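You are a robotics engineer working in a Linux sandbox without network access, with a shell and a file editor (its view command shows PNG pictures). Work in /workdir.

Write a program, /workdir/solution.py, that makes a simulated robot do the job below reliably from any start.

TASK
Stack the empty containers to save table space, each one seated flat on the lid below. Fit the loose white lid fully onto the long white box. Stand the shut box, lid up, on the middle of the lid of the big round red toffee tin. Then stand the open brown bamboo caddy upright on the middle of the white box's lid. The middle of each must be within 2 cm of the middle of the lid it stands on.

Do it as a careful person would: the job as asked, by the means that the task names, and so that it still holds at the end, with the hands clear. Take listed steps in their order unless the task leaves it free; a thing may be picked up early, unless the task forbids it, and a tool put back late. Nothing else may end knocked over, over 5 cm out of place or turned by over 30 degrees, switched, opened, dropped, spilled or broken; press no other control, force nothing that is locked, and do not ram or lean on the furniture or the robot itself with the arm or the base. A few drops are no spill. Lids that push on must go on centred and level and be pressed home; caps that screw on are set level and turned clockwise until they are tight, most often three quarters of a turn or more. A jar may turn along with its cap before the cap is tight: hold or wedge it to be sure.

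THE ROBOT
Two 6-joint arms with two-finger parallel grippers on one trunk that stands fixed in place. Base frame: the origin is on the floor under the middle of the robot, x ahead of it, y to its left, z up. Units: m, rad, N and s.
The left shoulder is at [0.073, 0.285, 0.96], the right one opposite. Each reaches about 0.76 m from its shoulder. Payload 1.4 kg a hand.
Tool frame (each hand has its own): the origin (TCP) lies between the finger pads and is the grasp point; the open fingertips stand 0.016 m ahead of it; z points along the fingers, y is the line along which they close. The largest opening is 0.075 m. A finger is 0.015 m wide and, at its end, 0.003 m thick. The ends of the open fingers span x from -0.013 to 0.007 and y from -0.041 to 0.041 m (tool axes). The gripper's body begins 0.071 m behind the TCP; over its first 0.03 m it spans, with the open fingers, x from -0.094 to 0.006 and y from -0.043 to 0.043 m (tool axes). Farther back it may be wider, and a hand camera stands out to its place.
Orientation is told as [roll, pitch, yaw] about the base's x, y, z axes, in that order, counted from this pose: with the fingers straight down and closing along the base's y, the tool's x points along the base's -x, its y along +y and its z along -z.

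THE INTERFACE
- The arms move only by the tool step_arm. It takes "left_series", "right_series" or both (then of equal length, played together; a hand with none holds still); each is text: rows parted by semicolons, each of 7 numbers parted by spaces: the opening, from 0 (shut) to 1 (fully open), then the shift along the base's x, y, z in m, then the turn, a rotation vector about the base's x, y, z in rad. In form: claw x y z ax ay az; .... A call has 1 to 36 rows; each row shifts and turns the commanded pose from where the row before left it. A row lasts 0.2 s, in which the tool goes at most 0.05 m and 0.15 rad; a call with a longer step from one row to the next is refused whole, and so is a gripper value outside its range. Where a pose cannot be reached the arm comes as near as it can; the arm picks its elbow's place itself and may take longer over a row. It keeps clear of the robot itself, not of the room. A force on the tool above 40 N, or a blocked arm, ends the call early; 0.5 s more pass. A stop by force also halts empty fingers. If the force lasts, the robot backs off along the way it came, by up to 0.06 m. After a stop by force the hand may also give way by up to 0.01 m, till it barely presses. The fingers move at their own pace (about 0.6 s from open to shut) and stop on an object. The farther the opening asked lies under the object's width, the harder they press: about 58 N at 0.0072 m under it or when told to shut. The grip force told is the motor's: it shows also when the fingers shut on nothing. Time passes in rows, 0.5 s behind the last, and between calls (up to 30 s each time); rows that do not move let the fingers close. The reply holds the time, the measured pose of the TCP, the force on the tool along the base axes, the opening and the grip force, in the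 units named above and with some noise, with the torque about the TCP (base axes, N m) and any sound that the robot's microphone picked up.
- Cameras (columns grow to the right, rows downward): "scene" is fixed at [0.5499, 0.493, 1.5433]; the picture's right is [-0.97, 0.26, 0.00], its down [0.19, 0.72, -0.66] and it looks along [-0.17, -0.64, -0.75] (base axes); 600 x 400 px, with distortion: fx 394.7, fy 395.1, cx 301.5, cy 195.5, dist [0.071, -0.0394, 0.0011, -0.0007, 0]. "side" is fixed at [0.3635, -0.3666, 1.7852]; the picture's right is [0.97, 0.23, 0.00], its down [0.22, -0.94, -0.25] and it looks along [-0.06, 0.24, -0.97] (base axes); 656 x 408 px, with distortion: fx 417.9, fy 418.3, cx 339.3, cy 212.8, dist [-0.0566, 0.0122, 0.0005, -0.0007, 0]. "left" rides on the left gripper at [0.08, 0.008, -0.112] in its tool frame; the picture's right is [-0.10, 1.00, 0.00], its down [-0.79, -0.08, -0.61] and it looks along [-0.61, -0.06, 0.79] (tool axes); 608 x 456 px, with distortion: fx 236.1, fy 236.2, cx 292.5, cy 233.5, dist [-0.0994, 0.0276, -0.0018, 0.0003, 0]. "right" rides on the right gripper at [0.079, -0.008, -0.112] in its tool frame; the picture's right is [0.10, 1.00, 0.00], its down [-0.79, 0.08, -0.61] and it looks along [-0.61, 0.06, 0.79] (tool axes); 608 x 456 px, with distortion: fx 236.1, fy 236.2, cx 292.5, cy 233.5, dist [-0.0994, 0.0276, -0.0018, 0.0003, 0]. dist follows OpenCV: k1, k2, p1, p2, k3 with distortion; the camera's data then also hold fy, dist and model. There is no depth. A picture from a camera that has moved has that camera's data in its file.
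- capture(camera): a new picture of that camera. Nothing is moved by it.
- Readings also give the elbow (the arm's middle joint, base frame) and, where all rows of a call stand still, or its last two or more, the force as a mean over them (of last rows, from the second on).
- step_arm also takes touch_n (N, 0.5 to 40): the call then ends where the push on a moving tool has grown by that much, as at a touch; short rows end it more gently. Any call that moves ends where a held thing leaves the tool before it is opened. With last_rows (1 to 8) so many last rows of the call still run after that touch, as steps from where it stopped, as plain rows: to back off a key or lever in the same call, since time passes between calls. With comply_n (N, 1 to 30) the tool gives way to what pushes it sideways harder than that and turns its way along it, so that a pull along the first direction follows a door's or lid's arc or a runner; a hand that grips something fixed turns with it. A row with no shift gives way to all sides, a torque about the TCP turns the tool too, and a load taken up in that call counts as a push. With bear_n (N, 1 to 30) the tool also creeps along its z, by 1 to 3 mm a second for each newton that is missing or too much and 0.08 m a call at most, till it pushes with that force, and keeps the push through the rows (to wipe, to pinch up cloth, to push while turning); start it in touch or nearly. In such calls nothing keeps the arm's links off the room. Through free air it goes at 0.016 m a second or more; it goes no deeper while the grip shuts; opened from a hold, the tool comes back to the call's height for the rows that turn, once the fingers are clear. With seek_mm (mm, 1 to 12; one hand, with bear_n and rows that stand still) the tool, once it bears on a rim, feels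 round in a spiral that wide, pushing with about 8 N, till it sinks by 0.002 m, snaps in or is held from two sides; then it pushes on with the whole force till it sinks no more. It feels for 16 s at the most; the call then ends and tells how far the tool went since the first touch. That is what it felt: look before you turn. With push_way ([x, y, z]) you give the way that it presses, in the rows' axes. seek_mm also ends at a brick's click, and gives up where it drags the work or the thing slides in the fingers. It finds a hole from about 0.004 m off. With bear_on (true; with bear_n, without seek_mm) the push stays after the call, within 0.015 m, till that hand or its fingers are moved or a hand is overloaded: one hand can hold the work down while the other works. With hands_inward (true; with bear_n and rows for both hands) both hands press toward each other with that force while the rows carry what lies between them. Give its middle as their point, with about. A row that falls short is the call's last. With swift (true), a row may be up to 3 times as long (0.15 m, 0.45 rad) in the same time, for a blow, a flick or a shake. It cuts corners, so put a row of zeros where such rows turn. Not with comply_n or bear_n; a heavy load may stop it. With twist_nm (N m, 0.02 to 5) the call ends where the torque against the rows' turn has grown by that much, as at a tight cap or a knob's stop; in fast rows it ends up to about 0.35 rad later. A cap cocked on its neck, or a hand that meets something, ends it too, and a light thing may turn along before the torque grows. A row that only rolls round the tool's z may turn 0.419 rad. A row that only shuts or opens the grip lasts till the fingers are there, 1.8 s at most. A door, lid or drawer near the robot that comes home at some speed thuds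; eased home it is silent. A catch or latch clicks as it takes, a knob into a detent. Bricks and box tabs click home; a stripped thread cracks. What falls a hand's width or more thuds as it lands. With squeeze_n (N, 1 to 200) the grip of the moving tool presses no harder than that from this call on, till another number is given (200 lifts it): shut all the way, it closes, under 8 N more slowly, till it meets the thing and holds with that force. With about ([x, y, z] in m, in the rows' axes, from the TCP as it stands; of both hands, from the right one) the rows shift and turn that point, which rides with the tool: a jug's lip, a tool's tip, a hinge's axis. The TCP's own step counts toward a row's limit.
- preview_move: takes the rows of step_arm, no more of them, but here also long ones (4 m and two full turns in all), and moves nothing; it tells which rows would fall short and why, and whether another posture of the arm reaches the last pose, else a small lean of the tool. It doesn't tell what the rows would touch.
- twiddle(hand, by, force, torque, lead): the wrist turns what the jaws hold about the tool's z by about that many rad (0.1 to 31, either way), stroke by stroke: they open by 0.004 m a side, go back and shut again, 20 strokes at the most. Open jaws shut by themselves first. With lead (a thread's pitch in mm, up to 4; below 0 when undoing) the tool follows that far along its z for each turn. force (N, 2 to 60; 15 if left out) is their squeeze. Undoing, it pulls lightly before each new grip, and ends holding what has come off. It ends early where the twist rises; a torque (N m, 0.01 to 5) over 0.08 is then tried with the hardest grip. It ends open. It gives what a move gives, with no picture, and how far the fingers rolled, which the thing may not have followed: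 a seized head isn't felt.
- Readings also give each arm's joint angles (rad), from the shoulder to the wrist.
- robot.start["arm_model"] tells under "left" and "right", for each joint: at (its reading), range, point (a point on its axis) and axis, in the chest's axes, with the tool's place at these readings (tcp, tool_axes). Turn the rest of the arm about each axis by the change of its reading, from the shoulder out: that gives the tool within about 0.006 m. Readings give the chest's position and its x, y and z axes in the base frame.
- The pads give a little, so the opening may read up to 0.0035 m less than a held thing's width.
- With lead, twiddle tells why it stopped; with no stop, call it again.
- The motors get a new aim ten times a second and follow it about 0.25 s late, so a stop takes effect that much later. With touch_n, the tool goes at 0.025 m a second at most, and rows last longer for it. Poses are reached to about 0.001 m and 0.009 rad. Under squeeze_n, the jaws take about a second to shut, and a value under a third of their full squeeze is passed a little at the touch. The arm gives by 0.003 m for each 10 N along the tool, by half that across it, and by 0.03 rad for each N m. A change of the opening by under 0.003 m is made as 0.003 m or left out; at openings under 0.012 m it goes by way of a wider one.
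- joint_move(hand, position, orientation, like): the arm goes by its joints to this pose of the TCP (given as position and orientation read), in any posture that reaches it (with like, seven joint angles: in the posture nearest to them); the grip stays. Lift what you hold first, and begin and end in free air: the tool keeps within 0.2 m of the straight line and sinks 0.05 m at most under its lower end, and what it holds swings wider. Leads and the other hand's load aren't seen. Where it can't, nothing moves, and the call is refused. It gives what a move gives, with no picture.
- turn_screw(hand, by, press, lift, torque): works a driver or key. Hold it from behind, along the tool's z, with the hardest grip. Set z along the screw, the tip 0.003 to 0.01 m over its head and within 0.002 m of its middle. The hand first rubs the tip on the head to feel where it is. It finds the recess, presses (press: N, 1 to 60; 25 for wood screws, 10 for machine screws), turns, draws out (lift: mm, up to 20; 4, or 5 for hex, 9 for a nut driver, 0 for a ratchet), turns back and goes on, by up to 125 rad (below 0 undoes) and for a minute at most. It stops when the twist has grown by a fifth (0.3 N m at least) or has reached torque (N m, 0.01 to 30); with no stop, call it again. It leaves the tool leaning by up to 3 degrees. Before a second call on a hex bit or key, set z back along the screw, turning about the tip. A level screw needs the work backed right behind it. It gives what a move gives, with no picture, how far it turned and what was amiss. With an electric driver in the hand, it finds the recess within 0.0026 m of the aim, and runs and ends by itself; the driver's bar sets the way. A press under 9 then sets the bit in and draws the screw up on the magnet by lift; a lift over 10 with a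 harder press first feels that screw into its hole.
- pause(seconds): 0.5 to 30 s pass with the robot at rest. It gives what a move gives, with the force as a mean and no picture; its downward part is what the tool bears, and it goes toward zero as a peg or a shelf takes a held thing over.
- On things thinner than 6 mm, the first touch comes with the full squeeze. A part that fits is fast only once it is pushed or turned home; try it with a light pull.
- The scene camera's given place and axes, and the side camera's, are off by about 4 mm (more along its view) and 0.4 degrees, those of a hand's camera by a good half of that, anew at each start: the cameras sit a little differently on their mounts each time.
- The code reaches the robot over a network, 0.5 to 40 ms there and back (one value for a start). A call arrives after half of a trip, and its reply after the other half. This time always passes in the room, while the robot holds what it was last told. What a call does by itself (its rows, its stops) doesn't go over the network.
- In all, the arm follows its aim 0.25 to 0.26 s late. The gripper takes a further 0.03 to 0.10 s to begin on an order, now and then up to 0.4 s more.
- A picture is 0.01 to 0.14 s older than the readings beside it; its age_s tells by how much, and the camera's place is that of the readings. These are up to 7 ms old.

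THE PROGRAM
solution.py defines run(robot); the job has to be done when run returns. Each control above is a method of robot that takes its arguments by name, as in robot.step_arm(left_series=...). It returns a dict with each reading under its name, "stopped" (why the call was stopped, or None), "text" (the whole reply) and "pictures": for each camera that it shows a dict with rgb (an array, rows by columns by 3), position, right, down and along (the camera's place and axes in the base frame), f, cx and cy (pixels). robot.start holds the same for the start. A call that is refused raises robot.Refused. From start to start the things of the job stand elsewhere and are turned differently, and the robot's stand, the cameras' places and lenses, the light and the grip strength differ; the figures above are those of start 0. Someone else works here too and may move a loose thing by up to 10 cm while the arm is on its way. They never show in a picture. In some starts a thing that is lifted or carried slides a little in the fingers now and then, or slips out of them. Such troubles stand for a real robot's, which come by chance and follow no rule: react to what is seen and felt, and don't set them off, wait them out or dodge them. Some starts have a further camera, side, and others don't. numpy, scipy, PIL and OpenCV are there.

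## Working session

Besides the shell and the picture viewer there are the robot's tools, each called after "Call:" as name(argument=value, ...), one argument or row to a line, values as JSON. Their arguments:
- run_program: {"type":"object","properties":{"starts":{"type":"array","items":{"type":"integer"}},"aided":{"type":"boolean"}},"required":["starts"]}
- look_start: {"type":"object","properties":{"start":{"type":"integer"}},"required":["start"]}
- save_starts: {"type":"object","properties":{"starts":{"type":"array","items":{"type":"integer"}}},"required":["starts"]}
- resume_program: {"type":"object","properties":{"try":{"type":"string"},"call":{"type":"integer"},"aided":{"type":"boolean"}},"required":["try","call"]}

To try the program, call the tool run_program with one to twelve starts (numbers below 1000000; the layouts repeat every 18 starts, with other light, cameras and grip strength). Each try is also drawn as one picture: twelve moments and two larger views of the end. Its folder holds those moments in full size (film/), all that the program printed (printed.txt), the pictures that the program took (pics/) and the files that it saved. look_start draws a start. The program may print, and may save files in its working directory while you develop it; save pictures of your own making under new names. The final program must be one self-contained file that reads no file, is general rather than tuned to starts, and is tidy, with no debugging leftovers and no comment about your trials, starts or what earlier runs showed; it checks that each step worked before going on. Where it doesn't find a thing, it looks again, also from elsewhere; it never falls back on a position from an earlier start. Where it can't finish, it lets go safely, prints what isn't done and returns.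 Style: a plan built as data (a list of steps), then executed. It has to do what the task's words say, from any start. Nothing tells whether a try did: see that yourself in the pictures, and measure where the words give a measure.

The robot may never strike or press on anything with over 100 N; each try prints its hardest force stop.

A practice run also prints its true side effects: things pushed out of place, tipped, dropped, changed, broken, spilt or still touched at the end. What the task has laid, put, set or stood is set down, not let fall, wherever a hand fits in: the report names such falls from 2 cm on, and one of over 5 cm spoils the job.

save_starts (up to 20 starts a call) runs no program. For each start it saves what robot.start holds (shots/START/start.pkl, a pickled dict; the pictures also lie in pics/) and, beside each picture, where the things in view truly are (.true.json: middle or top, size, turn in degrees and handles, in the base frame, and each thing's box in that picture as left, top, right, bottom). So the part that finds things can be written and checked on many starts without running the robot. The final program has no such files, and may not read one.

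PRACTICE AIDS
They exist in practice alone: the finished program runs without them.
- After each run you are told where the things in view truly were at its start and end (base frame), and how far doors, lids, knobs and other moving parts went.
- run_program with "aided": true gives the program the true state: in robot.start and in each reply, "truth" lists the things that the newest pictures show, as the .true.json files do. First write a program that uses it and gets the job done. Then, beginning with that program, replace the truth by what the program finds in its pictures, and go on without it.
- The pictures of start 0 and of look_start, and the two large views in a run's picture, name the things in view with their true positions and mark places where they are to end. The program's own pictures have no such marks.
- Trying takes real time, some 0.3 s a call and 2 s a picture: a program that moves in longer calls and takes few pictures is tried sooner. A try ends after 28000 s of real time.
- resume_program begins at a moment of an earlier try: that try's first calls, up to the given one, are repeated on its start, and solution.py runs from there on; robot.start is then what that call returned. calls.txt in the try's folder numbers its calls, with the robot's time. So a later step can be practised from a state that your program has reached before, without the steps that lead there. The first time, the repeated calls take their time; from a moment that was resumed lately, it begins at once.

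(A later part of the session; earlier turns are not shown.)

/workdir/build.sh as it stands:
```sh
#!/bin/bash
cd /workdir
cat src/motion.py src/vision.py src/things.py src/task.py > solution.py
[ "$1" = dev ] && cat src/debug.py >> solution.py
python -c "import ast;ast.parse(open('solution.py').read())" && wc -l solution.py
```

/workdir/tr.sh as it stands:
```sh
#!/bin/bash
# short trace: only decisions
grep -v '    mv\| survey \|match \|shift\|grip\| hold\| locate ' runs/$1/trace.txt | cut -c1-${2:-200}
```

```bash
cd /workdir && ls runs | tail -15; ls runs/027_start34; ./tr.sh 027_start34 170 | tail -75; cat src/debug.py
```

```text
025_start32
025_start33
025_start34
025_start35
026_start35
027_start20
027_start34
027_start35
027_start36
027_start37
027_start38
027_start39
027_start40
027_start41
027_start42
calls.txt
film
film.png
moves.pkl
pics
printed.txt
solution.py
trace.txt
views.pkl
194.7 SURVEY None {'tin': '[549.8  48.1 746.9] y0.0 t0.1', 'shut box': '[548.9  48.3 827.6] y37.7 t0.1'}
203.3   TRI caddy None TRUE [-2.  1. 35.] [ 97. 204. -25.]
203.3   TRI shut box [-1.5  0.9  2. ] y37.7 t0.1 TRUE [-2.  1. 35.] [ 97. 204. -25.]
203.3 INSPECT {'shut box': '[-1.5  0.9  2. ] y37.7 t0.1'} TRUE [-2.  1. 35.] [ 97. 204. -25.]
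203.3 SURVEY None {'tin': '[549.8  48.1 746.9] y0.0 t0.1', 'shut box': '[548.3  48.9 827.9] y37.7 t0.1'}
215.6 LETGO : the caddy is not to be found
215.6   TRI caddy None TRUE [-2.  1. 35.] [ 97. 204. -25.]
215.6   TRI shut box [-2.3  1.1  1.7] y38.0 t0.1 TRUE [-2.  1. 35.] [ 97. 204. -25.]
215.6 INSPECT {'shut box': '[-2.3  1.1  1.7] y38.0 t0.1'} TRUE [-2.  1. 35.] [ 97. 204. -25.]
215.6 SURVEY None {'tin': '[549.8  48.1 746.9] y0.0 t0.1', 'shut box': '[547.5  49.1 827.6] y38.0 t0.2'}
220.9   TRI caddy None TRUE [-2.  1. 35.] [ 97. 204. -25.]
220.9   TRI shut box [-1.4  0.7  1.6] y38.0 t0.1 TRUE [-2.  1. 35.] [ 97. 204. -25.]
220.9 INSPECT {'shut box': '[-1.4  0.7  1.6] y38.0 t0.1'} TRUE [-2.  1. 35.] [ 97. 204. -25.]
220.9 SURVEY None {'tin': '[549.8  48.1 747.1] y0.0 t0.1', 'shut box': '[548.4  48.8 827.7] y38.0 t0.2'}
227.4   TRI caddy None TRUE [-2.  1. 35.] [ 97. 204. -25.]
227.4   TRI shut box [-1.4  0.9  1.8] y38.1 t0.1 TRUE [-2.  1. 35.] [ 97. 204. -25.]
227.4 INSPECT {'shut box': '[-1.4  0.9  1.8] y38.1 t0.1'} TRUE [-2.  1. 35.] [ 97. 204. -25.]
227.4 SURVEY None {'tin': '[549.8  48.1 747.1] y0.0 t0.1', 'shut box': '[548.5  48.9 827.8] y38.1 t0.2'}
236.5   TRI caddy None TRUE [-2.  1. 35.] [ 97. 204. -25.]
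236.5   TRI shut box [-1.2  0.8  1.9] y38.0 t0.2 TRUE [-2.  1. 35.] [ 97. 204. -25.]
236.5 INSPECT {'shut box': '[-1.2  0.8  1.9] y38.0 t0.2'} TRUE [-2.  1. 35.] [ 97. 204. -25.]
236.5 SURVEY None {'tin': '[550.   48.2 747.4] y0.0 t0.1', 'shut box': '[548.8  48.9 828.2] y38.0 t0.2'}
249.0 LETGO : the caddy is not to be found
249.0   TRI caddy None TRUE [-2.  1. 35.] [ 97. 204. -25.]
249.0   TRI shut box [-2.5  1.1  2. ] y37.7 t0.2 TRUE [-2.  1. 35.] [ 97. 204. -25.]
249.0 INSPECT {'shut box': '[-2.5  1.1  2. ] y37.7 t0.2'} TRUE [-2.  1. 35.] [ 97. 204. -25.]
249.0 SURVEY None {'tin': '[550.1  48.3 747.7] y0.0 t0.0', 'shut box': '[547.7  49.5 828.7] y37.7 t0.2'}
254.2   TRI caddy None TRUE [-2.  1. 35.] [ 97. 204. -25.]
254.2   TRI shut box [-1.1  0.2  1.9] y37.5 t0.2 TRUE [-2.  1. 35.] [ 97. 204. -25.]
254.2 INSPECT {'shut box': '[-1.1  0.2  1.9] y37.5 t0.2'} TRUE [-2.  1. 35.] [ 97. 204. -25.]
254.2 SURVEY None {'tin': '[550.1  48.3 747.7] y0.0 t0.0', 'shut box': '[549.1  48.6 828.5] y37.5 t0.2'}
260.4   TRI caddy None TRUE [-2.  1. 35.] [ 97. 204. -25.]
260.4   TRI shut box [-0.9  0.3  1.9] y37.5 t0.3 TRUE [-2.  1. 35.] [ 97. 204. -25.]
260.4 INSPECT {'shut box': '[-0.9  0.3  1.9] y37.5 t0.3'} TRUE [-2.  1. 35.] [ 97. 204. -25.]
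260.4 SURVEY None {'tin': '[549.9  48.2 747.3] y0.0 t0.1', 'shut box': '[549.1  48.4 828.2] y37.5 t0.3'}
269.0   TRI caddy None TRUE [-2.  1. 35.] [ 97. 204. -25.]
269.0   TRI shut box [-0.8  0.2  1.8] y37.5 t0.3 TRUE [-2.  1. 35.] [ 97. 204. -25.]
269.0 INSPECT {'shut box': '[-0.8  0.2  1.8] y37.5 t0.3'} TRUE [-2.  1. 35.] [ 97. 204. -25.]
269.0 SURVEY None {'tin': '[549.9  48.2 747.3] y0.0 t0.1', 'shut box': '[549.2  48.4 828.1] y37.5 t0.3'}
281.2 LETGO : the caddy is not to be found
281.2   TRI caddy None TRUE [-2.  1. 35.] [ 97. 204. -25.]
281.2   TRI shut box [-2.4  1.   1.5] y38.0 t0.3 TRUE [-2.  1. 35.] [ 97. 204. -25.]
281.2 INSPECT {'shut box': '[-2.4  1.   1.5] y38.0 t0.3'} TRUE [-2.  1. 35.] [ 97. 204. -25.]
281.2 SURVEY None {'tin': '[550.1  48.3 747.7] y0.0 t0.1', 'shut box': '[547.7  49.3 828.2] y38.0 t0.4'}
286.5   TRI caddy None TRUE [-2.  1. 35.] [ 97. 204. -25.]
286.5   TRI shut box [-1.9  0.9  1.7] y38.1 t0.3 TRUE [-2.  1. 35.] [ 97. 204. -25.]
286.5 INSPECT {'shut box': '[-1.9  0.9  1.7] y38.1 t0.3'} TRUE [-2.  1. 35.] [ 97. 204. -25.]
286.5 SURVEY None {'tin': '[550.1  48.3 747.7] y0.0 t0.1', 'shut box': '[548.2  49.2 828.4] y38.1 t0.4'}
293.2   TRI caddy None TRUE [-2.  1. 35.] [ 97. 204. -25.]
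293.2   TRI shut box [-1.7  0.9  1.9] y38.1 t0.4 TRUE [-2.  1. 35.] [ 97. 204. -25.]
293.2 INSPECT {'shut box': '[-1.7  0.9  1.9] y38.1 t0.4'} TRUE [-2.  1. 35.] [ 97. 204. -25.]
293.2 SURVEY None {'tin': '[550.1  48.3 747.7] y0.0 t0.1', 'shut box': '[548.4  49.2 828.5] y38.1 t0.4'}
301.8   TRI caddy None TRUE [-2.  1. 35.] [ 97. 204. -25.]
301.8   TRI shut box [-1.6  0.9  2. ] y38.1 t0.4 TRUE [-2.  1. 35.] [ 97. 204. -25.]
301.8 INSPECT {'shut box': '[-1.6  0.9  2. ] y38.1 t0.4'} TRUE [-2.  1. 35.] [ 97. 204. -25.]
301.8 SURVEY None {'tin': '[550.1  48.3 747.7] y0.0 t0.1', 'shut box': '[548.5  49.2 828.7] y38.1 t0.4'}
313.6 LETGO : the caddy is not to be found
313.6   TRI caddy None TRUE [-2.  1. 35.] [ 97. 204. -25.]
313.6   TRI shut box [-2.5  1.2  2.1] y37.6 t0.4 TRUE [-2.  1. 35.] [ 97. 204. -25.]
313.6 INSPECT {'shut box': '[-2.5  1.2  2.1] y37.6 t0.4'} TRUE [-2.  1. 35.] [ 97. 204. -25.]
313.6 SURVEY None {'tin': '[549.8  48.1 747. ] y0.0 t0.1', 'shut box': '[547.4  49.2 828.1] y37.6 t0.5'}
318.9   TRI caddy None TRUE [-2.  1. 35.] [ 97. 204. -25.]
318.9   TRI shut box [-1.9  1.1  2. ] y37.5 t0.4 TRUE [-2.  1. 35.] [ 97. 204. -25.]
318.9 INSPECT {'shut box': '[-1.9  1.1  2. ] y37.5 t0.4'} TRUE [-2.  1. 35.] [ 97. 204. -25.]
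318.9 SURVEY None {'tin': '[549.9  48.2 747.2] y0.0 t0.1', 'shut box': '[548.1  49.2 828.2] y37.5 t0.5'}
325.1   TRI caddy None TRUE [-2.  1. 35.] [ 97. 204. -25.]
325.1   TRI shut box [-1.6  1.1  2.2] y37.6 t0.4 TRUE [-2.  1. 35.] [ 97. 204. -25.]
325.1 INSPECT {'shut box': '[-1.6  1.1  2.2] y37.6 t0.4'} TRUE [-2.  1. 35.] [ 97. 204. -25.]
325.1 SURVEY None {'tin': '[549.9  48.2 747.2] y0.0 t0.1', 'shut box': '[548.3  49.2 828.4] y37.6 t0.5'}
333.6   TRI caddy None TRUE [-2.  1. 35.] [ 97. 204. -25.]
333.6   TRI shut box [-1.5  1.1  2.3] y37.6 t0.5 TRUE [-2.  1. 35.] [ 97. 204. -25.]
333.6 INSPECT {'shut box': '[-1.5  1.1  2.3] y37.6 t0.5'} TRUE [-2.  1. 35.] [ 97. 204. -25.]
333.6 SURVEY None {'tin': '[549.9  48.2 747.2] y0.0 t0.1', 'shut box': '[548.4  49.2 828.5] y37.6 t0.5'}
345.2 LETGO NoneType: None
345.2 END cpu 129 calls 262


# ---- development tracing ----
import pickle as _pk, time as _time, traceback as _tb
_tr=open('trace.txt','w'); _LOG=[]; _MV=[]; _ST={'clock':0,'truth':{},'n':0}
np.set_printoptions(precision=1,suppress=True,linewidth=200)
def _t(*a): _tr.write('%5.1f '%_ST['clock']+' '.join(map(str,a))+'\n'); _tr.flush()
_NAMES={'lid':'long white box lid','box':'long white box','shut box':'long white box','tin':'toffee tin lid','caddy':'bamboo caddy'}
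def _p(T): return '%s y%.1f t%.1f'%(T[:3,3]*1e3,bearing(T[:3,0]),np.degrees(np.arccos(min(1,abs(T[2,2])))))
def _tru(k):
    t=_ST['truth'].get(_NAMES[k.name]); 
    return '' if not t else 'TRUE %s y%d t%d'%(np.round(np.array(t['centre'])*1e3),t['yaw'],t['tilt'])
class _Rob:
    def __init__(s,r): s.r=r; s.start=r.start; s.Refused=r.Refused
    def _n(s,rep):
        _ST['clock']=rep.get('clock',_ST['clock']); _ST['n']+=1
        for t in rep.get('truth') or []: _ST['truth'][t['name']]=t
        h=[l for l in rep['text'].split('\n') if l.startswith('heard')]
        if h or rep.get('stopped'): _t('!!',h,rep.get('stopped'))
        return rep
    def step_arm(s,**k):
        rep=s._n(s.r.step_arm(**k)); h='left' if 'left_series' in k else 'right'
        _MV.append((h,np.array([r.split() for r in k[h+'_series'].split(';')],float),rep[h+'_position'],rep[h+'_orientation'],rep[h+'_joint angles'],rep[h+'_ft_force'],rep['stopped'],_ST['n'])); return rep
    def capture(s,**k):
        rep=s._n(s.r.capture(**k)); _ST['pic']=rep['pictures'][k['camera']]; _ST['cam']=k['camera']; return rep
_vi=View.__init__
def _vinit(s,p,*a):
    _vi(s,p,*a); s.id=len(_LOG); ok,j=cv2.imencode('.png',np.ascontiguousarray(p['rgb'][:,:,::-1]))
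    _LOG.append(dict(pic={k:v for k,v in p.items() if k!='rgb'},png=j,cam=_ST['cam'],call=_ST['n'],truth=dict(_ST['truth']),fits=[],frame=s.frame))
View.__init__=_vinit
def _rec(view,kind,guess,out,what):
    L=_LOG[view.id]; L['frame']=view.frame; L['fits'].append(dict(kind=kind.name,guess=guess,grade=out[0],T=out[1],clear=np.packbits(view.clear),what=what))
    if what!='survey' or out[0]: _t('  #%d %s %s %s g%.2f'%(view.id,L['cam'],what,kind.name,out[0]),_p(out[1]),'d',(out[1]-guess)[:3,3]*1e3 if what!='survey' else '',_tru(kind))
_m,_l=match,locate
def match(view,kind,guess,*a,**k):
    out=_m(view,kind,guess,*a,**k)
    if not _ST.get('in'): _rec(view,kind,guess,out,'match')
    return out
def locate(view,kind,guess,*a,**k):
    _ST['in']=1; out=_l(view,kind,guess,*a,**k); _ST['in']=0
    _rec(view,kind,guess,out,'survey' if _ST.get('survey') else 'locate'); return out
def _wrap(cls,name,after=None,before=None):
    f=getattr(cls,name)
    def g(s,*a,**k):
        if before: before(s,*a)
        out=f(s,*a,**k)
        if after: after(s,out,*a)
        return out
    setattr(cls,name,g)
_wrap(Job,'recognise',lambda s,o,*a:(_ST.update(survey=0),_t('SURVEY',o,{k.name:_p(T) for k,T in s.places.items()})),lambda s,*a:_ST.update(survey=1))
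_wrap(Job,'plan',lambda s,o,k,*a:_t('PLAN',k.name,o[0].name,'lean %.0f y%.3f'%(np.degrees(np.arccos(-o[1][2,2])),o[1][1,3]),_p(o[2]),'->',_p(o[3][0]),'margins %.2f'%reach_margin(o[0].name,o[2]@o[1]),[round(float(reach_margin(o[0].name,T@o[1])),2) for T in o[3]]))
_wrap(Job,'hook_lid',lambda s,o,h,box,side,bias:_t('HOOK',o and round(o*1e3,1),'bias %.1f'%(bias*1e3),'depth vs first look %.1f'%((.052-(inv(box)@h.carried)[2,3])*1e3)))
_wrap(Job,'inspect',lambda s,o,*a:_t('INSPECT',{k.name:_p(v) for k,v in s.stacked.items()},_rel()))
def _rel():
    t=_ST['truth']
    return '' if not t else 'TRUE '+' '.join(str(np.round(np.subtract(t[n]['centre'],t['toffee tin lid']['centre'])*1e3)) for n in ('long white box','bamboo caddy') if n in t)
_tri=triangulate
def triangulate(views,kind,guess):
    o=_tri(views,kind,guess); _t('  TRI',kind.name,None if o is None else _p(o),_rel()); return o
_wrap(Job,'let_go',None,lambda s:_t('LETGO',_tb.format_exc().strip().split('\n')[-1].replace('<run_path>.Setback','')))
_wrap(Job,'draw_box_in',lambda s,o:_t('DRAWN',s.overreach()[1]))
_wrap(Arm,'follow',lambda s,o,j,*a:_t('    mv',s.name[0],'c%d'%_ST['n'],s.pose[:3,3]*1e3,'err',(s.pose-forward_kinematics(s.name,j[-1]))[:3,3]*1e3,'f',s.force,'T' if a and a[0] else ''))
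_wrap(Arm,'lower',lambda s,o,*a:_t('  lower',o,'z %.1f'%(s.pose[2,3]*1e3)))
_wrap(Arm,'shift',lambda s,o,*a:_t('    shift %.3f'%a[0],s.pose[:3,3]*1e3,'f',s.force))
_wrap(Arm,'grip',lambda s,o,*a:_t('  grip',s.name,a[0],'gap',s.gap))
_wrap(Hand,'look_past_load',lambda s,o:_t('  hold',s.load.name,s.hold[:3,3]*1e3,np.degrees(rotvec(s.hold[:3,:3]@FINGERS_DOWN)),'gap',s.gap))
_run=run
def run(robot):
    t0=_time.process_time()
    try: _run(_Rob(robot))
    finally:
        _t('END cpu %.0f calls %d'%(_time.process_time()-t0,_ST['n'])); _pk.dump(_LOG,open('views.pkl','wb')); _pk.dump((_MV,{k:v for k,v in robot.start.items() if k!='pictures'}),open('moves.pkl','wb'))
```

```bash
cd /workdir && grep -n "PLAN caddy" runs/027_start34/trace.txt; n=$(grep -n "PLAN caddy" runs/027_start34/trace.txt | head -1 | cut -d: -f1); sed -n "${n},+50p" runs/027_start34/trace.txt | cut -c1-200; cat runs/027_start34/printed.txt | head -20; cat s16.py; python s16.py 027; python s16.py 025
```

```text
159:139.4 PLAN caddy left lean 50 y-0.043 [486.7 329.6 748.6] y-3.7 t0.0 -> [550.5  51.  921.1] y-26.9 t0.0 margins 0.52 [0.48, 0.67]
139.4 PLAN caddy left lean 50 y-0.043 [486.7 329.6 748.6] y-3.7 t0.0 -> [550.5  51.  921.1] y-26.9 t0.0 margins 0.52 [0.48, 0.67]
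143.2     mv r c116 [ 320.5 -357.5 1094.7] err [80.5 62.5 -5.3] f [2.5 1.4 3.1] 
144.7   grip left 0.04 gap 0.04
147.2     mv l c118 [402.1 291.5 990.3] err [-1.7  0.1  6. ] f [3.  0.7 2.3] 
147.2   #30 left locate caddy g0.77 [497.  319.9 752.5] y-2.5 t2.4 d [10.2 -9.7  3.9] TRUE [488. 331. 818.] y13 t0
149.2     mv l c120 [465.  283.  940.6] err [-2.4 -1.6 -0.2] f [-2.6 -0.6  0.1] 
149.2   #31 left locate caddy g0.72 [494.3 324.1 750.8] y-4.3 t3.0 d [-2.7  4.2 -1.7] TRUE [488. 331. 818.] y13 t0
151.7     mv l c122 [489.6 284.4 920. ] err [-0.1 -2.5  2.7] f [-3.8 -0.4 -0.1] 
151.7   #32 left locate caddy g0.66 [493.3 326.8 750.8] y-5.6 t2.6 d [-1.   2.7  0.1] TRUE [488. 331. 818.] y13 t0
152.8     mv l c124 [491.  289.4 917.6] err [1.  0.4 0.3] f [-0.2 -1.   1.4] 
152.8   #33 left locate caddy g0.68 [492.6 327.1 751.2] y-3.6 t2.3 d [-0.7  0.3  0.4] TRUE [488. 331. 818.] y13 t0
154.4     mv l c126 [490.2 288.8 901.1] err [ 0.3 -0.2 -0.5] f [-2.9 -0.7  1.9] 
155.9     mv l c127 [491.  288.8 882.1] err [ 1.1 -0.2  0.5] f [-0.2 -0.1  2. ] 
156.8     mv l c128 [489.9 288.7 876.2] err [-0.  -0.3 -0.4] f [ 0.7 -0.3  1.6] 
159.6   grip left 0 gap 0.0087
161.3     mv l c130 [486.7 288.7 892.3] err [-2.3 -0.3 -2.4] f [-0.7  0.6 -4.2] 
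161.3   #34 left match caddy g0.68 [486.5 328.5 770. ] y-3.4 t1.4 d [-1.2  0.7  2.5] TRUE [483. 331. 836.] y15 t1
161.3   hold caddy [95.7 43.1 74.4] [-0.8 49.7 -0.2] gap 0.0087
164.3 !! [] stopped in row 10 (left hand): the held thing left the tool; the commanded pose is now the measured one
164.3 LETGO : stopped in row 10 (left hand): the held thing left the tool; the commanded pose is now the measured one
168.1     mv l c134 [488.3 287.3 996.4] err [ 0.2 -0.4  0.2] f [0.3 0.9 0.1] 
170.2   grip left 0.012 gap 0.0121
171.1     mv l c136 [488.1 287.  999.4] err [-0.3  0.1 -3.8] f [ 1.3  0.8 -2.4] 
172.4   grip left 0.04 gap 0.04
174.9     mv l c138 [ 487.9  286.4 1037.4] err [-0.2 -0.5  0.1] f [ 0.1  0.  -2.8] 
176.6     mv l c139 [ 449.7  289.  1072.7] err [ 0.9 -1.   4.4] f [ 1.  -0.8 -0.9] 
179.6     mv l c140 [ 300.4  300.2 1025. ] err [0.4 0.2 5. ] f [-4.3 -0.7 -4.9] 
181.3     mv r c141 [ 303.1 -299.2 1021.3] err [3.1 0.8 1.3] f [ 3.8 -1.9  3.5] 
182.6   grip left 0.075 gap 0.075
182.6   grip right 0.075 gap 0.0747
182.6   #35 scene survey tin g0.87 [550.4  48.7 748.5] y-6.5 t0.1 d  TRUE [550.  48. 820.] y-90 t0
182.6   #36 side survey tin g0.68 [547.9  47.8 748.8] y6.0 t0.1 d  TRUE [550.  48. 820.] y-90 t0
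182.6   #37 left survey tin g0.67 [570.3  23.9 755.6] y-0.1 t3.9 d  TRUE [550.  48. 820.] y-90 t0
182.6   #38 right survey tin g0.77 [569.7  67.6 746.2] y0.2 t2.2 d  TRUE [550.  48. 820.] y-90 t0
182.6   #35 scene survey tin g0.87 [549.8  48.1 746.9] y-6.4 t0.1 d  TRUE [550.  48. 820.] y-90 t0
182.6   #36 side survey tin g0.91 [549.   46.3 747.8] y6.8 t0.0 d  TRUE [550.  48. 820.] y-90 t0
182.6   #37 left survey tin g0.67 [567.   27.4 757.4] y2.6 t3.2 d  TRUE [550.  48. 820.] y-90 t0
182.6   #38 right survey tin g0.77 [564.8  61.1 749.9] y5.0 t1.7 d  TRUE [550.  48. 820.] y-90 t0
182.6   TRI caddy None TRUE [-2.  1. 35.] [ 97. 204. -25.]
182.6   #35 scene survey shut box g0.66 [547.3  49.1 826.3] y36.2 t0.2 d  TRUE [548.  49. 855.] y-144 t0
182.6   #36 side survey shut box g0.67 [547.1  46.7 826.2] y36.0 t0.1 d  TRUE [548.  49. 855.] y-144 t0
182.6   #37 left survey shut box g0.80 [562.6  32.4 838.2] y37.4 t3.2 d  TRUE [548.  49. 855.] y-144 t0
182.6   #38 right survey shut box g0.49 [562.   61.7 829.6] y32.7 t1.7 d  TRUE [548.  49. 855.] y-144 t0
182.6   TRI shut box [-2.2  0.8  1.3] y37.3 t0.0 TRUE [-2.  1. 35.] [ 97. 204. -25.]
182.6 INSPECT {'shut box': '[-2.2  0.8  1.3] y37.3 t0.0'} TRUE [-2.  1. 35.] [ 97. 204. -25.]
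182.6 SURVEY None {'tin': '[549.8  48.1 746.9] y0.0 t0.1', 'shut box': '[547.6  48.8 827.1] y37.3 t0.1'}
186.6     mv l c147 [ 281.   371.8 1062.3] err [ 41.  -48.2 -37.7] f [-1.  -1.9 -0.5] 
186.6   grip left 0.075 gap 0.075
188.0     mv r c148 [ 279.  -373.5 1061.3] err [ 39.   46.5 -38.7] f [-3.2  1.6 -4.5] 
188.0   grip right 0.075 gap 0.0747
188.0   #35 scene survey tin g0.87 [550.4  48.7 748.5] y-6.5 t0.1 d  TRUE [550.  48. 820.] y-90 t0
stand the caddy on the box: stopped in row 10 (left hand): the held thing left the tool; the commanded pose is now the measured one
stand the caddy on the box: the caddy is not to be found
stand the caddy on the box: the caddy is not to be found
stand the caddy on the box: the caddy is not to be found
stand the caddy on the box: the caddy is not to be found
not done: stand the caddy on the box
import re,glob,sys,numpy as np
for f in sorted(sum([glob.glob(f'runs/{p}_*/trace.txt') for p in sys.argv[1:]],[])):
    cur=None; out=[]
    for l in open(f):
        if 'PLAN caddy' in l: cur=[l.split('PLAN caddy ')[1][:22]]; out.append(cur)
        m=re.search(r'hold caddy \[(.*?)\] \[(.*?)\] gap ([\d.]+)',l)
        if m and cur is not None:
            p=np.array(m[1].split(),float); r=np.array(m[2].split(),float); a=np.radians(r[1])
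            up=p[0]*np.sin(a)+p[2]*np.cos(a); fw=-(p[2]*np.sin(a)-p[0]*np.cos(a))
            cur.append('(z%.0f f%.0f L%.0f r%.0f g%.1f)'%(up,fw,r[1],r[0],float(m[3])*1e3))
    for c in out: print(f[5:16],*c[:3],c[-1] if len(c)>3 else '')
027_start20 right lean 45 y-0.043  (z118 f2 L41 r-2 g6.5) (z119 f3 L40 r-3 g6.5) (z118 f3 L38 r-3 g6.2)
027_start34 left lean 50 y-0.043 [ (z121 f5 L50 r-1 g8.7) 
027_start35 left lean 60 y-0.043 [ (z126 f-5 L45 r-2 g6.4) (z127 f-4 L43 r-2 g6.4) (z127 f-4 L43 r-2 g6.4)
027_start36 left lean 50 y0.043 [4 (z119 f5 L50 r1 g9.7) (z119 f6 L50 r2 g9.7) (z118 f7 L49 r2 g9.7)
027_start37 left lean 55 y-0.043 [ (z123 f6 L55 r0 g9.3) (z123 f7 L55 r-0 g9.3) (z123 f6 L55 r-0 g9.3)
027_start37 right lean 55 y-0.043  (z124 f1 L43 r-2 g6.4) (z124 f2 L43 r-2 g6.4) 
027_start38 right lean 45 y-0.043  (z122 f5 L44 r-1 g7.8) (z122 f5 L44 r-1 g7.6) 
027_start39 left lean 50 y0.043 [4 (z121 f3 L51 r0 g8.4) (z120 f6 L50 r1 g8.4) 
027_start40 right lean 60 y-0.043  (z126 f3 L54 r-2 g7.0) (z125 f4 L52 r-2 g7.0) 
027_start41 left lean 55 y0.043 [5 (z125 f3 L53 r1 g7.8) (z124 f3 L53 r1 g7.8) 
027_start42 left lean 40 y-0.043 [ (z121 f3 L39 r-1 g7.2) (z121 f3 L39 r-1 g7.2) (z121 f3 L39 r-1 g7.0)
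025_start13 right lean 50 y-0.043  (z123 f2 L45 r-2 g6.9) (z123 f2 L45 r-2 g6.9) (z123 f2 L45 r-2 g6.9)
025_start20 right lean 45 y-0.043  (z119 f-2 L48 r2 g7.6) (z123 f1 L36 r-1 g5.9) 
025_start20 right lean 50 y-0.043  (z121 f3 L40 r-3 g6.2) (z122 f2 L39 r-3 g5.9) (z122 f3 L38 r-3 g5.9)
025_start26 right lean 55 y-0.043  (z122 f9 L54 r-2 g9.5) (z122 f9 L54 r-1 g9.5) (z124 f3 L41 r-3 g6.1)
025_start28 right lean 50 y-0.043  
025_start28 right lean 50 y0.043 [ (z121 f1 L49 r0 g7.6) (z122 f3 L48 r1 g7.6) (z122 f3 L48 r1 g7.6)
025_start30 left lean 45 y0.043 [4 (z124 f2 L43 r2 g6.5) (z124 f3 L44 r2 g6.5) 
025_start31 right lean 50 y-0.043  (z123 f2 L43 r-2 g6.7) (z123 f2 L43 r-2 g6.7) 
025_start32 left lean 65 y0.043 [5 (z125 f6 L58 r-0 g9.4) (z126 f7 L58 r0 g9.4) (z125 f7 L58 r0 g9.4)
025_start33 right lean 50 y-0.043  (z118 f7 L49 r-1 g9.4) (z118 f7 L49 r-1 g9.4) (z118 f7 L49 r-1 g9.4)
025_start34 left lean 50 y-0.043 [ (z120 f5 L50 r-1 g8.7) (z124 f-0 L36 r-2 g5.9) 
025_start34 left lean 50 y0.043 [4 (z124 f3 L50 r-0 g7.7) (z127 f4 L45 r1 g7.1) (z128 f4 L44 r1 g7.1)
025_start35 left lean 60 y0.043 [5 (z126 f-1 L53 r1 g7.4) (z130 f-0 L47 r1 g6.7) (z130 f-1 L47 r2 g6.7)
```

```bash
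cd /workdir && grep -H "left the tool" runs/*/printed.txt | cut -c1-170; echo; grep -H "LETGO" runs/02[5-7]*/trace.txt | grep -v NoneType | grep -v "not to be found" | cut -c1-170; echo; grep -H HOOK runs/027*/trace.txt | cut -c1-120; ls runs | wc -l
```

```text
runs/015_start2/printed.txt:fit the lid onto the box: stopped in row 6 (right hand): the held thing left the tool; the commanded pose is now the measured one
runs/017_start5/printed.txt:stand the caddy on the box: stopped in row 9 (left hand): the held thing left the tool; the commanded pose is now the measured one
runs/018_start5/printed.txt:176.8 [0.5581, 0.2518, 0.9357] 0.0 38.8 stopped in row 1 (left hand): the held thing left the tool; the commanded pose is now the measured one
runs/022_start5/printed.txt:stand the caddy on the box: stopped in row 8 (left hand): the held thing left the tool; the commanded pose is now the measured one
runs/027_start34/printed.txt:stand the caddy on the box: stopped in row 10 (left hand): the held thing left the tool; the commanded pose is now the measured one

runs/025_start20/trace.txt:180.4 LETGO : the caddy is not to be seen over the box
runs/025_start34/trace.txt:179.3 LETGO : the caddy is not to be seen over the box
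runs/025_start35/trace.txt:151.8 LETGO : the right hand is held up
runs/027_start34/trace.txt:164.3 LETGO : stopped in row 10 (left hand): the held thing left the tool; the commanded pose is now the measured one

runs/027_start20/trace.txt: 54.2 HOOK -4.1 bias 0.0 depth vs first look -3.9
runs/027_start20/trace.txt: 79.9 HOOK 9.8 bias -4.0 depth vs first look 10.5
runs/027_start34/trace.txt: 52.9 HOOK 13.9 bias 0.0 depth vs first look 13.6
runs/027_start35/trace.txt: 56.5 HOOK 16.6 bias 0.0 depth vs first look 16.8
runs/027_start36/trace.txt: 55.3 HOOK 10.4 bias 0.0 depth vs first look 10.1
runs/027_start37/trace.txt: 51.2 HOOK 16.6 bias 0.0 depth vs first look 16.2
runs/027_start38/trace.txt: 53.6 HOOK 12.5 bias 0.0 depth vs first look 11.8
runs/027_start39/trace.txt: 49.1 HOOK 11.4 bias 0.0 depth vs first look 11.1
runs/027_start40/trace.txt: 94.4 HOOK 13.3 bias 0.0 depth vs first look 13.8
runs/027_start41/trace.txt: 54.0 HOOK 16.8 bias 0.0 depth vs first look 16.5
runs/027_start42/trace.txt: 55.5 HOOK 16.4 bias 0.0 depth vs first look 15.9
82
```

View /workdir/runs/027_start34/film.png

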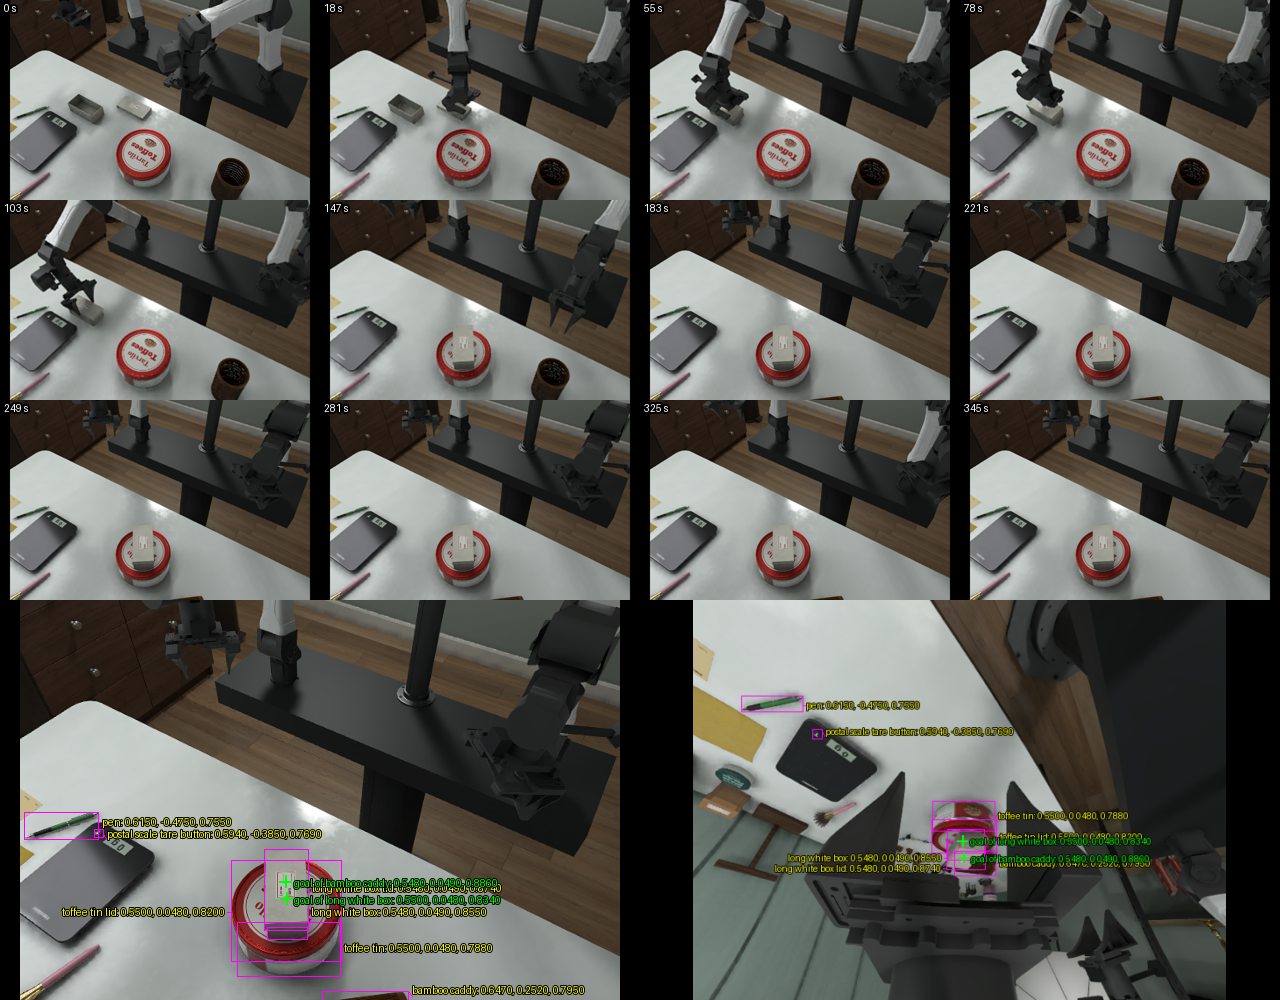

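```bash
cd /workdir && ./build.sh dev && wc -l solution.py && cat tr.sh && ls *.py
```

```text
1086 solution.py
1086 solution.py
#!/bin/bash
# short trace: only decisions
grep -v '    mv\| survey \|match \|shift\|grip\| hold\| locate ' runs/$1/trace.txt | cut -c1-${2:-200}
an1.py
an2.py
an3.py
base_exp.py
c1.py
c2.py
c3.py
chk.py
data.py
e1.py
e2.py
e3.py
e4.py
e5.py
e6.py
e7.py
exp_cad.py
exp_rel.py
exp_settle.py
fing.py
k2.py
k3.py
kin.py
kin2.py
kin_explore.py
lib.py
mont.py
s1.py
s10.py
s11.py
s12.py
s13.py
s14.py
s15.py
s16.py
s17.py
s18.py
s2.py
s3.py
s4.py
s5.py
s6.py
s7.py
s8.py
s9.py
solution.py
sub.py
summ.py
t1.py
t2.py
t3.py
t4.py
t5.py
t6.py
tr.py
vv.py
```

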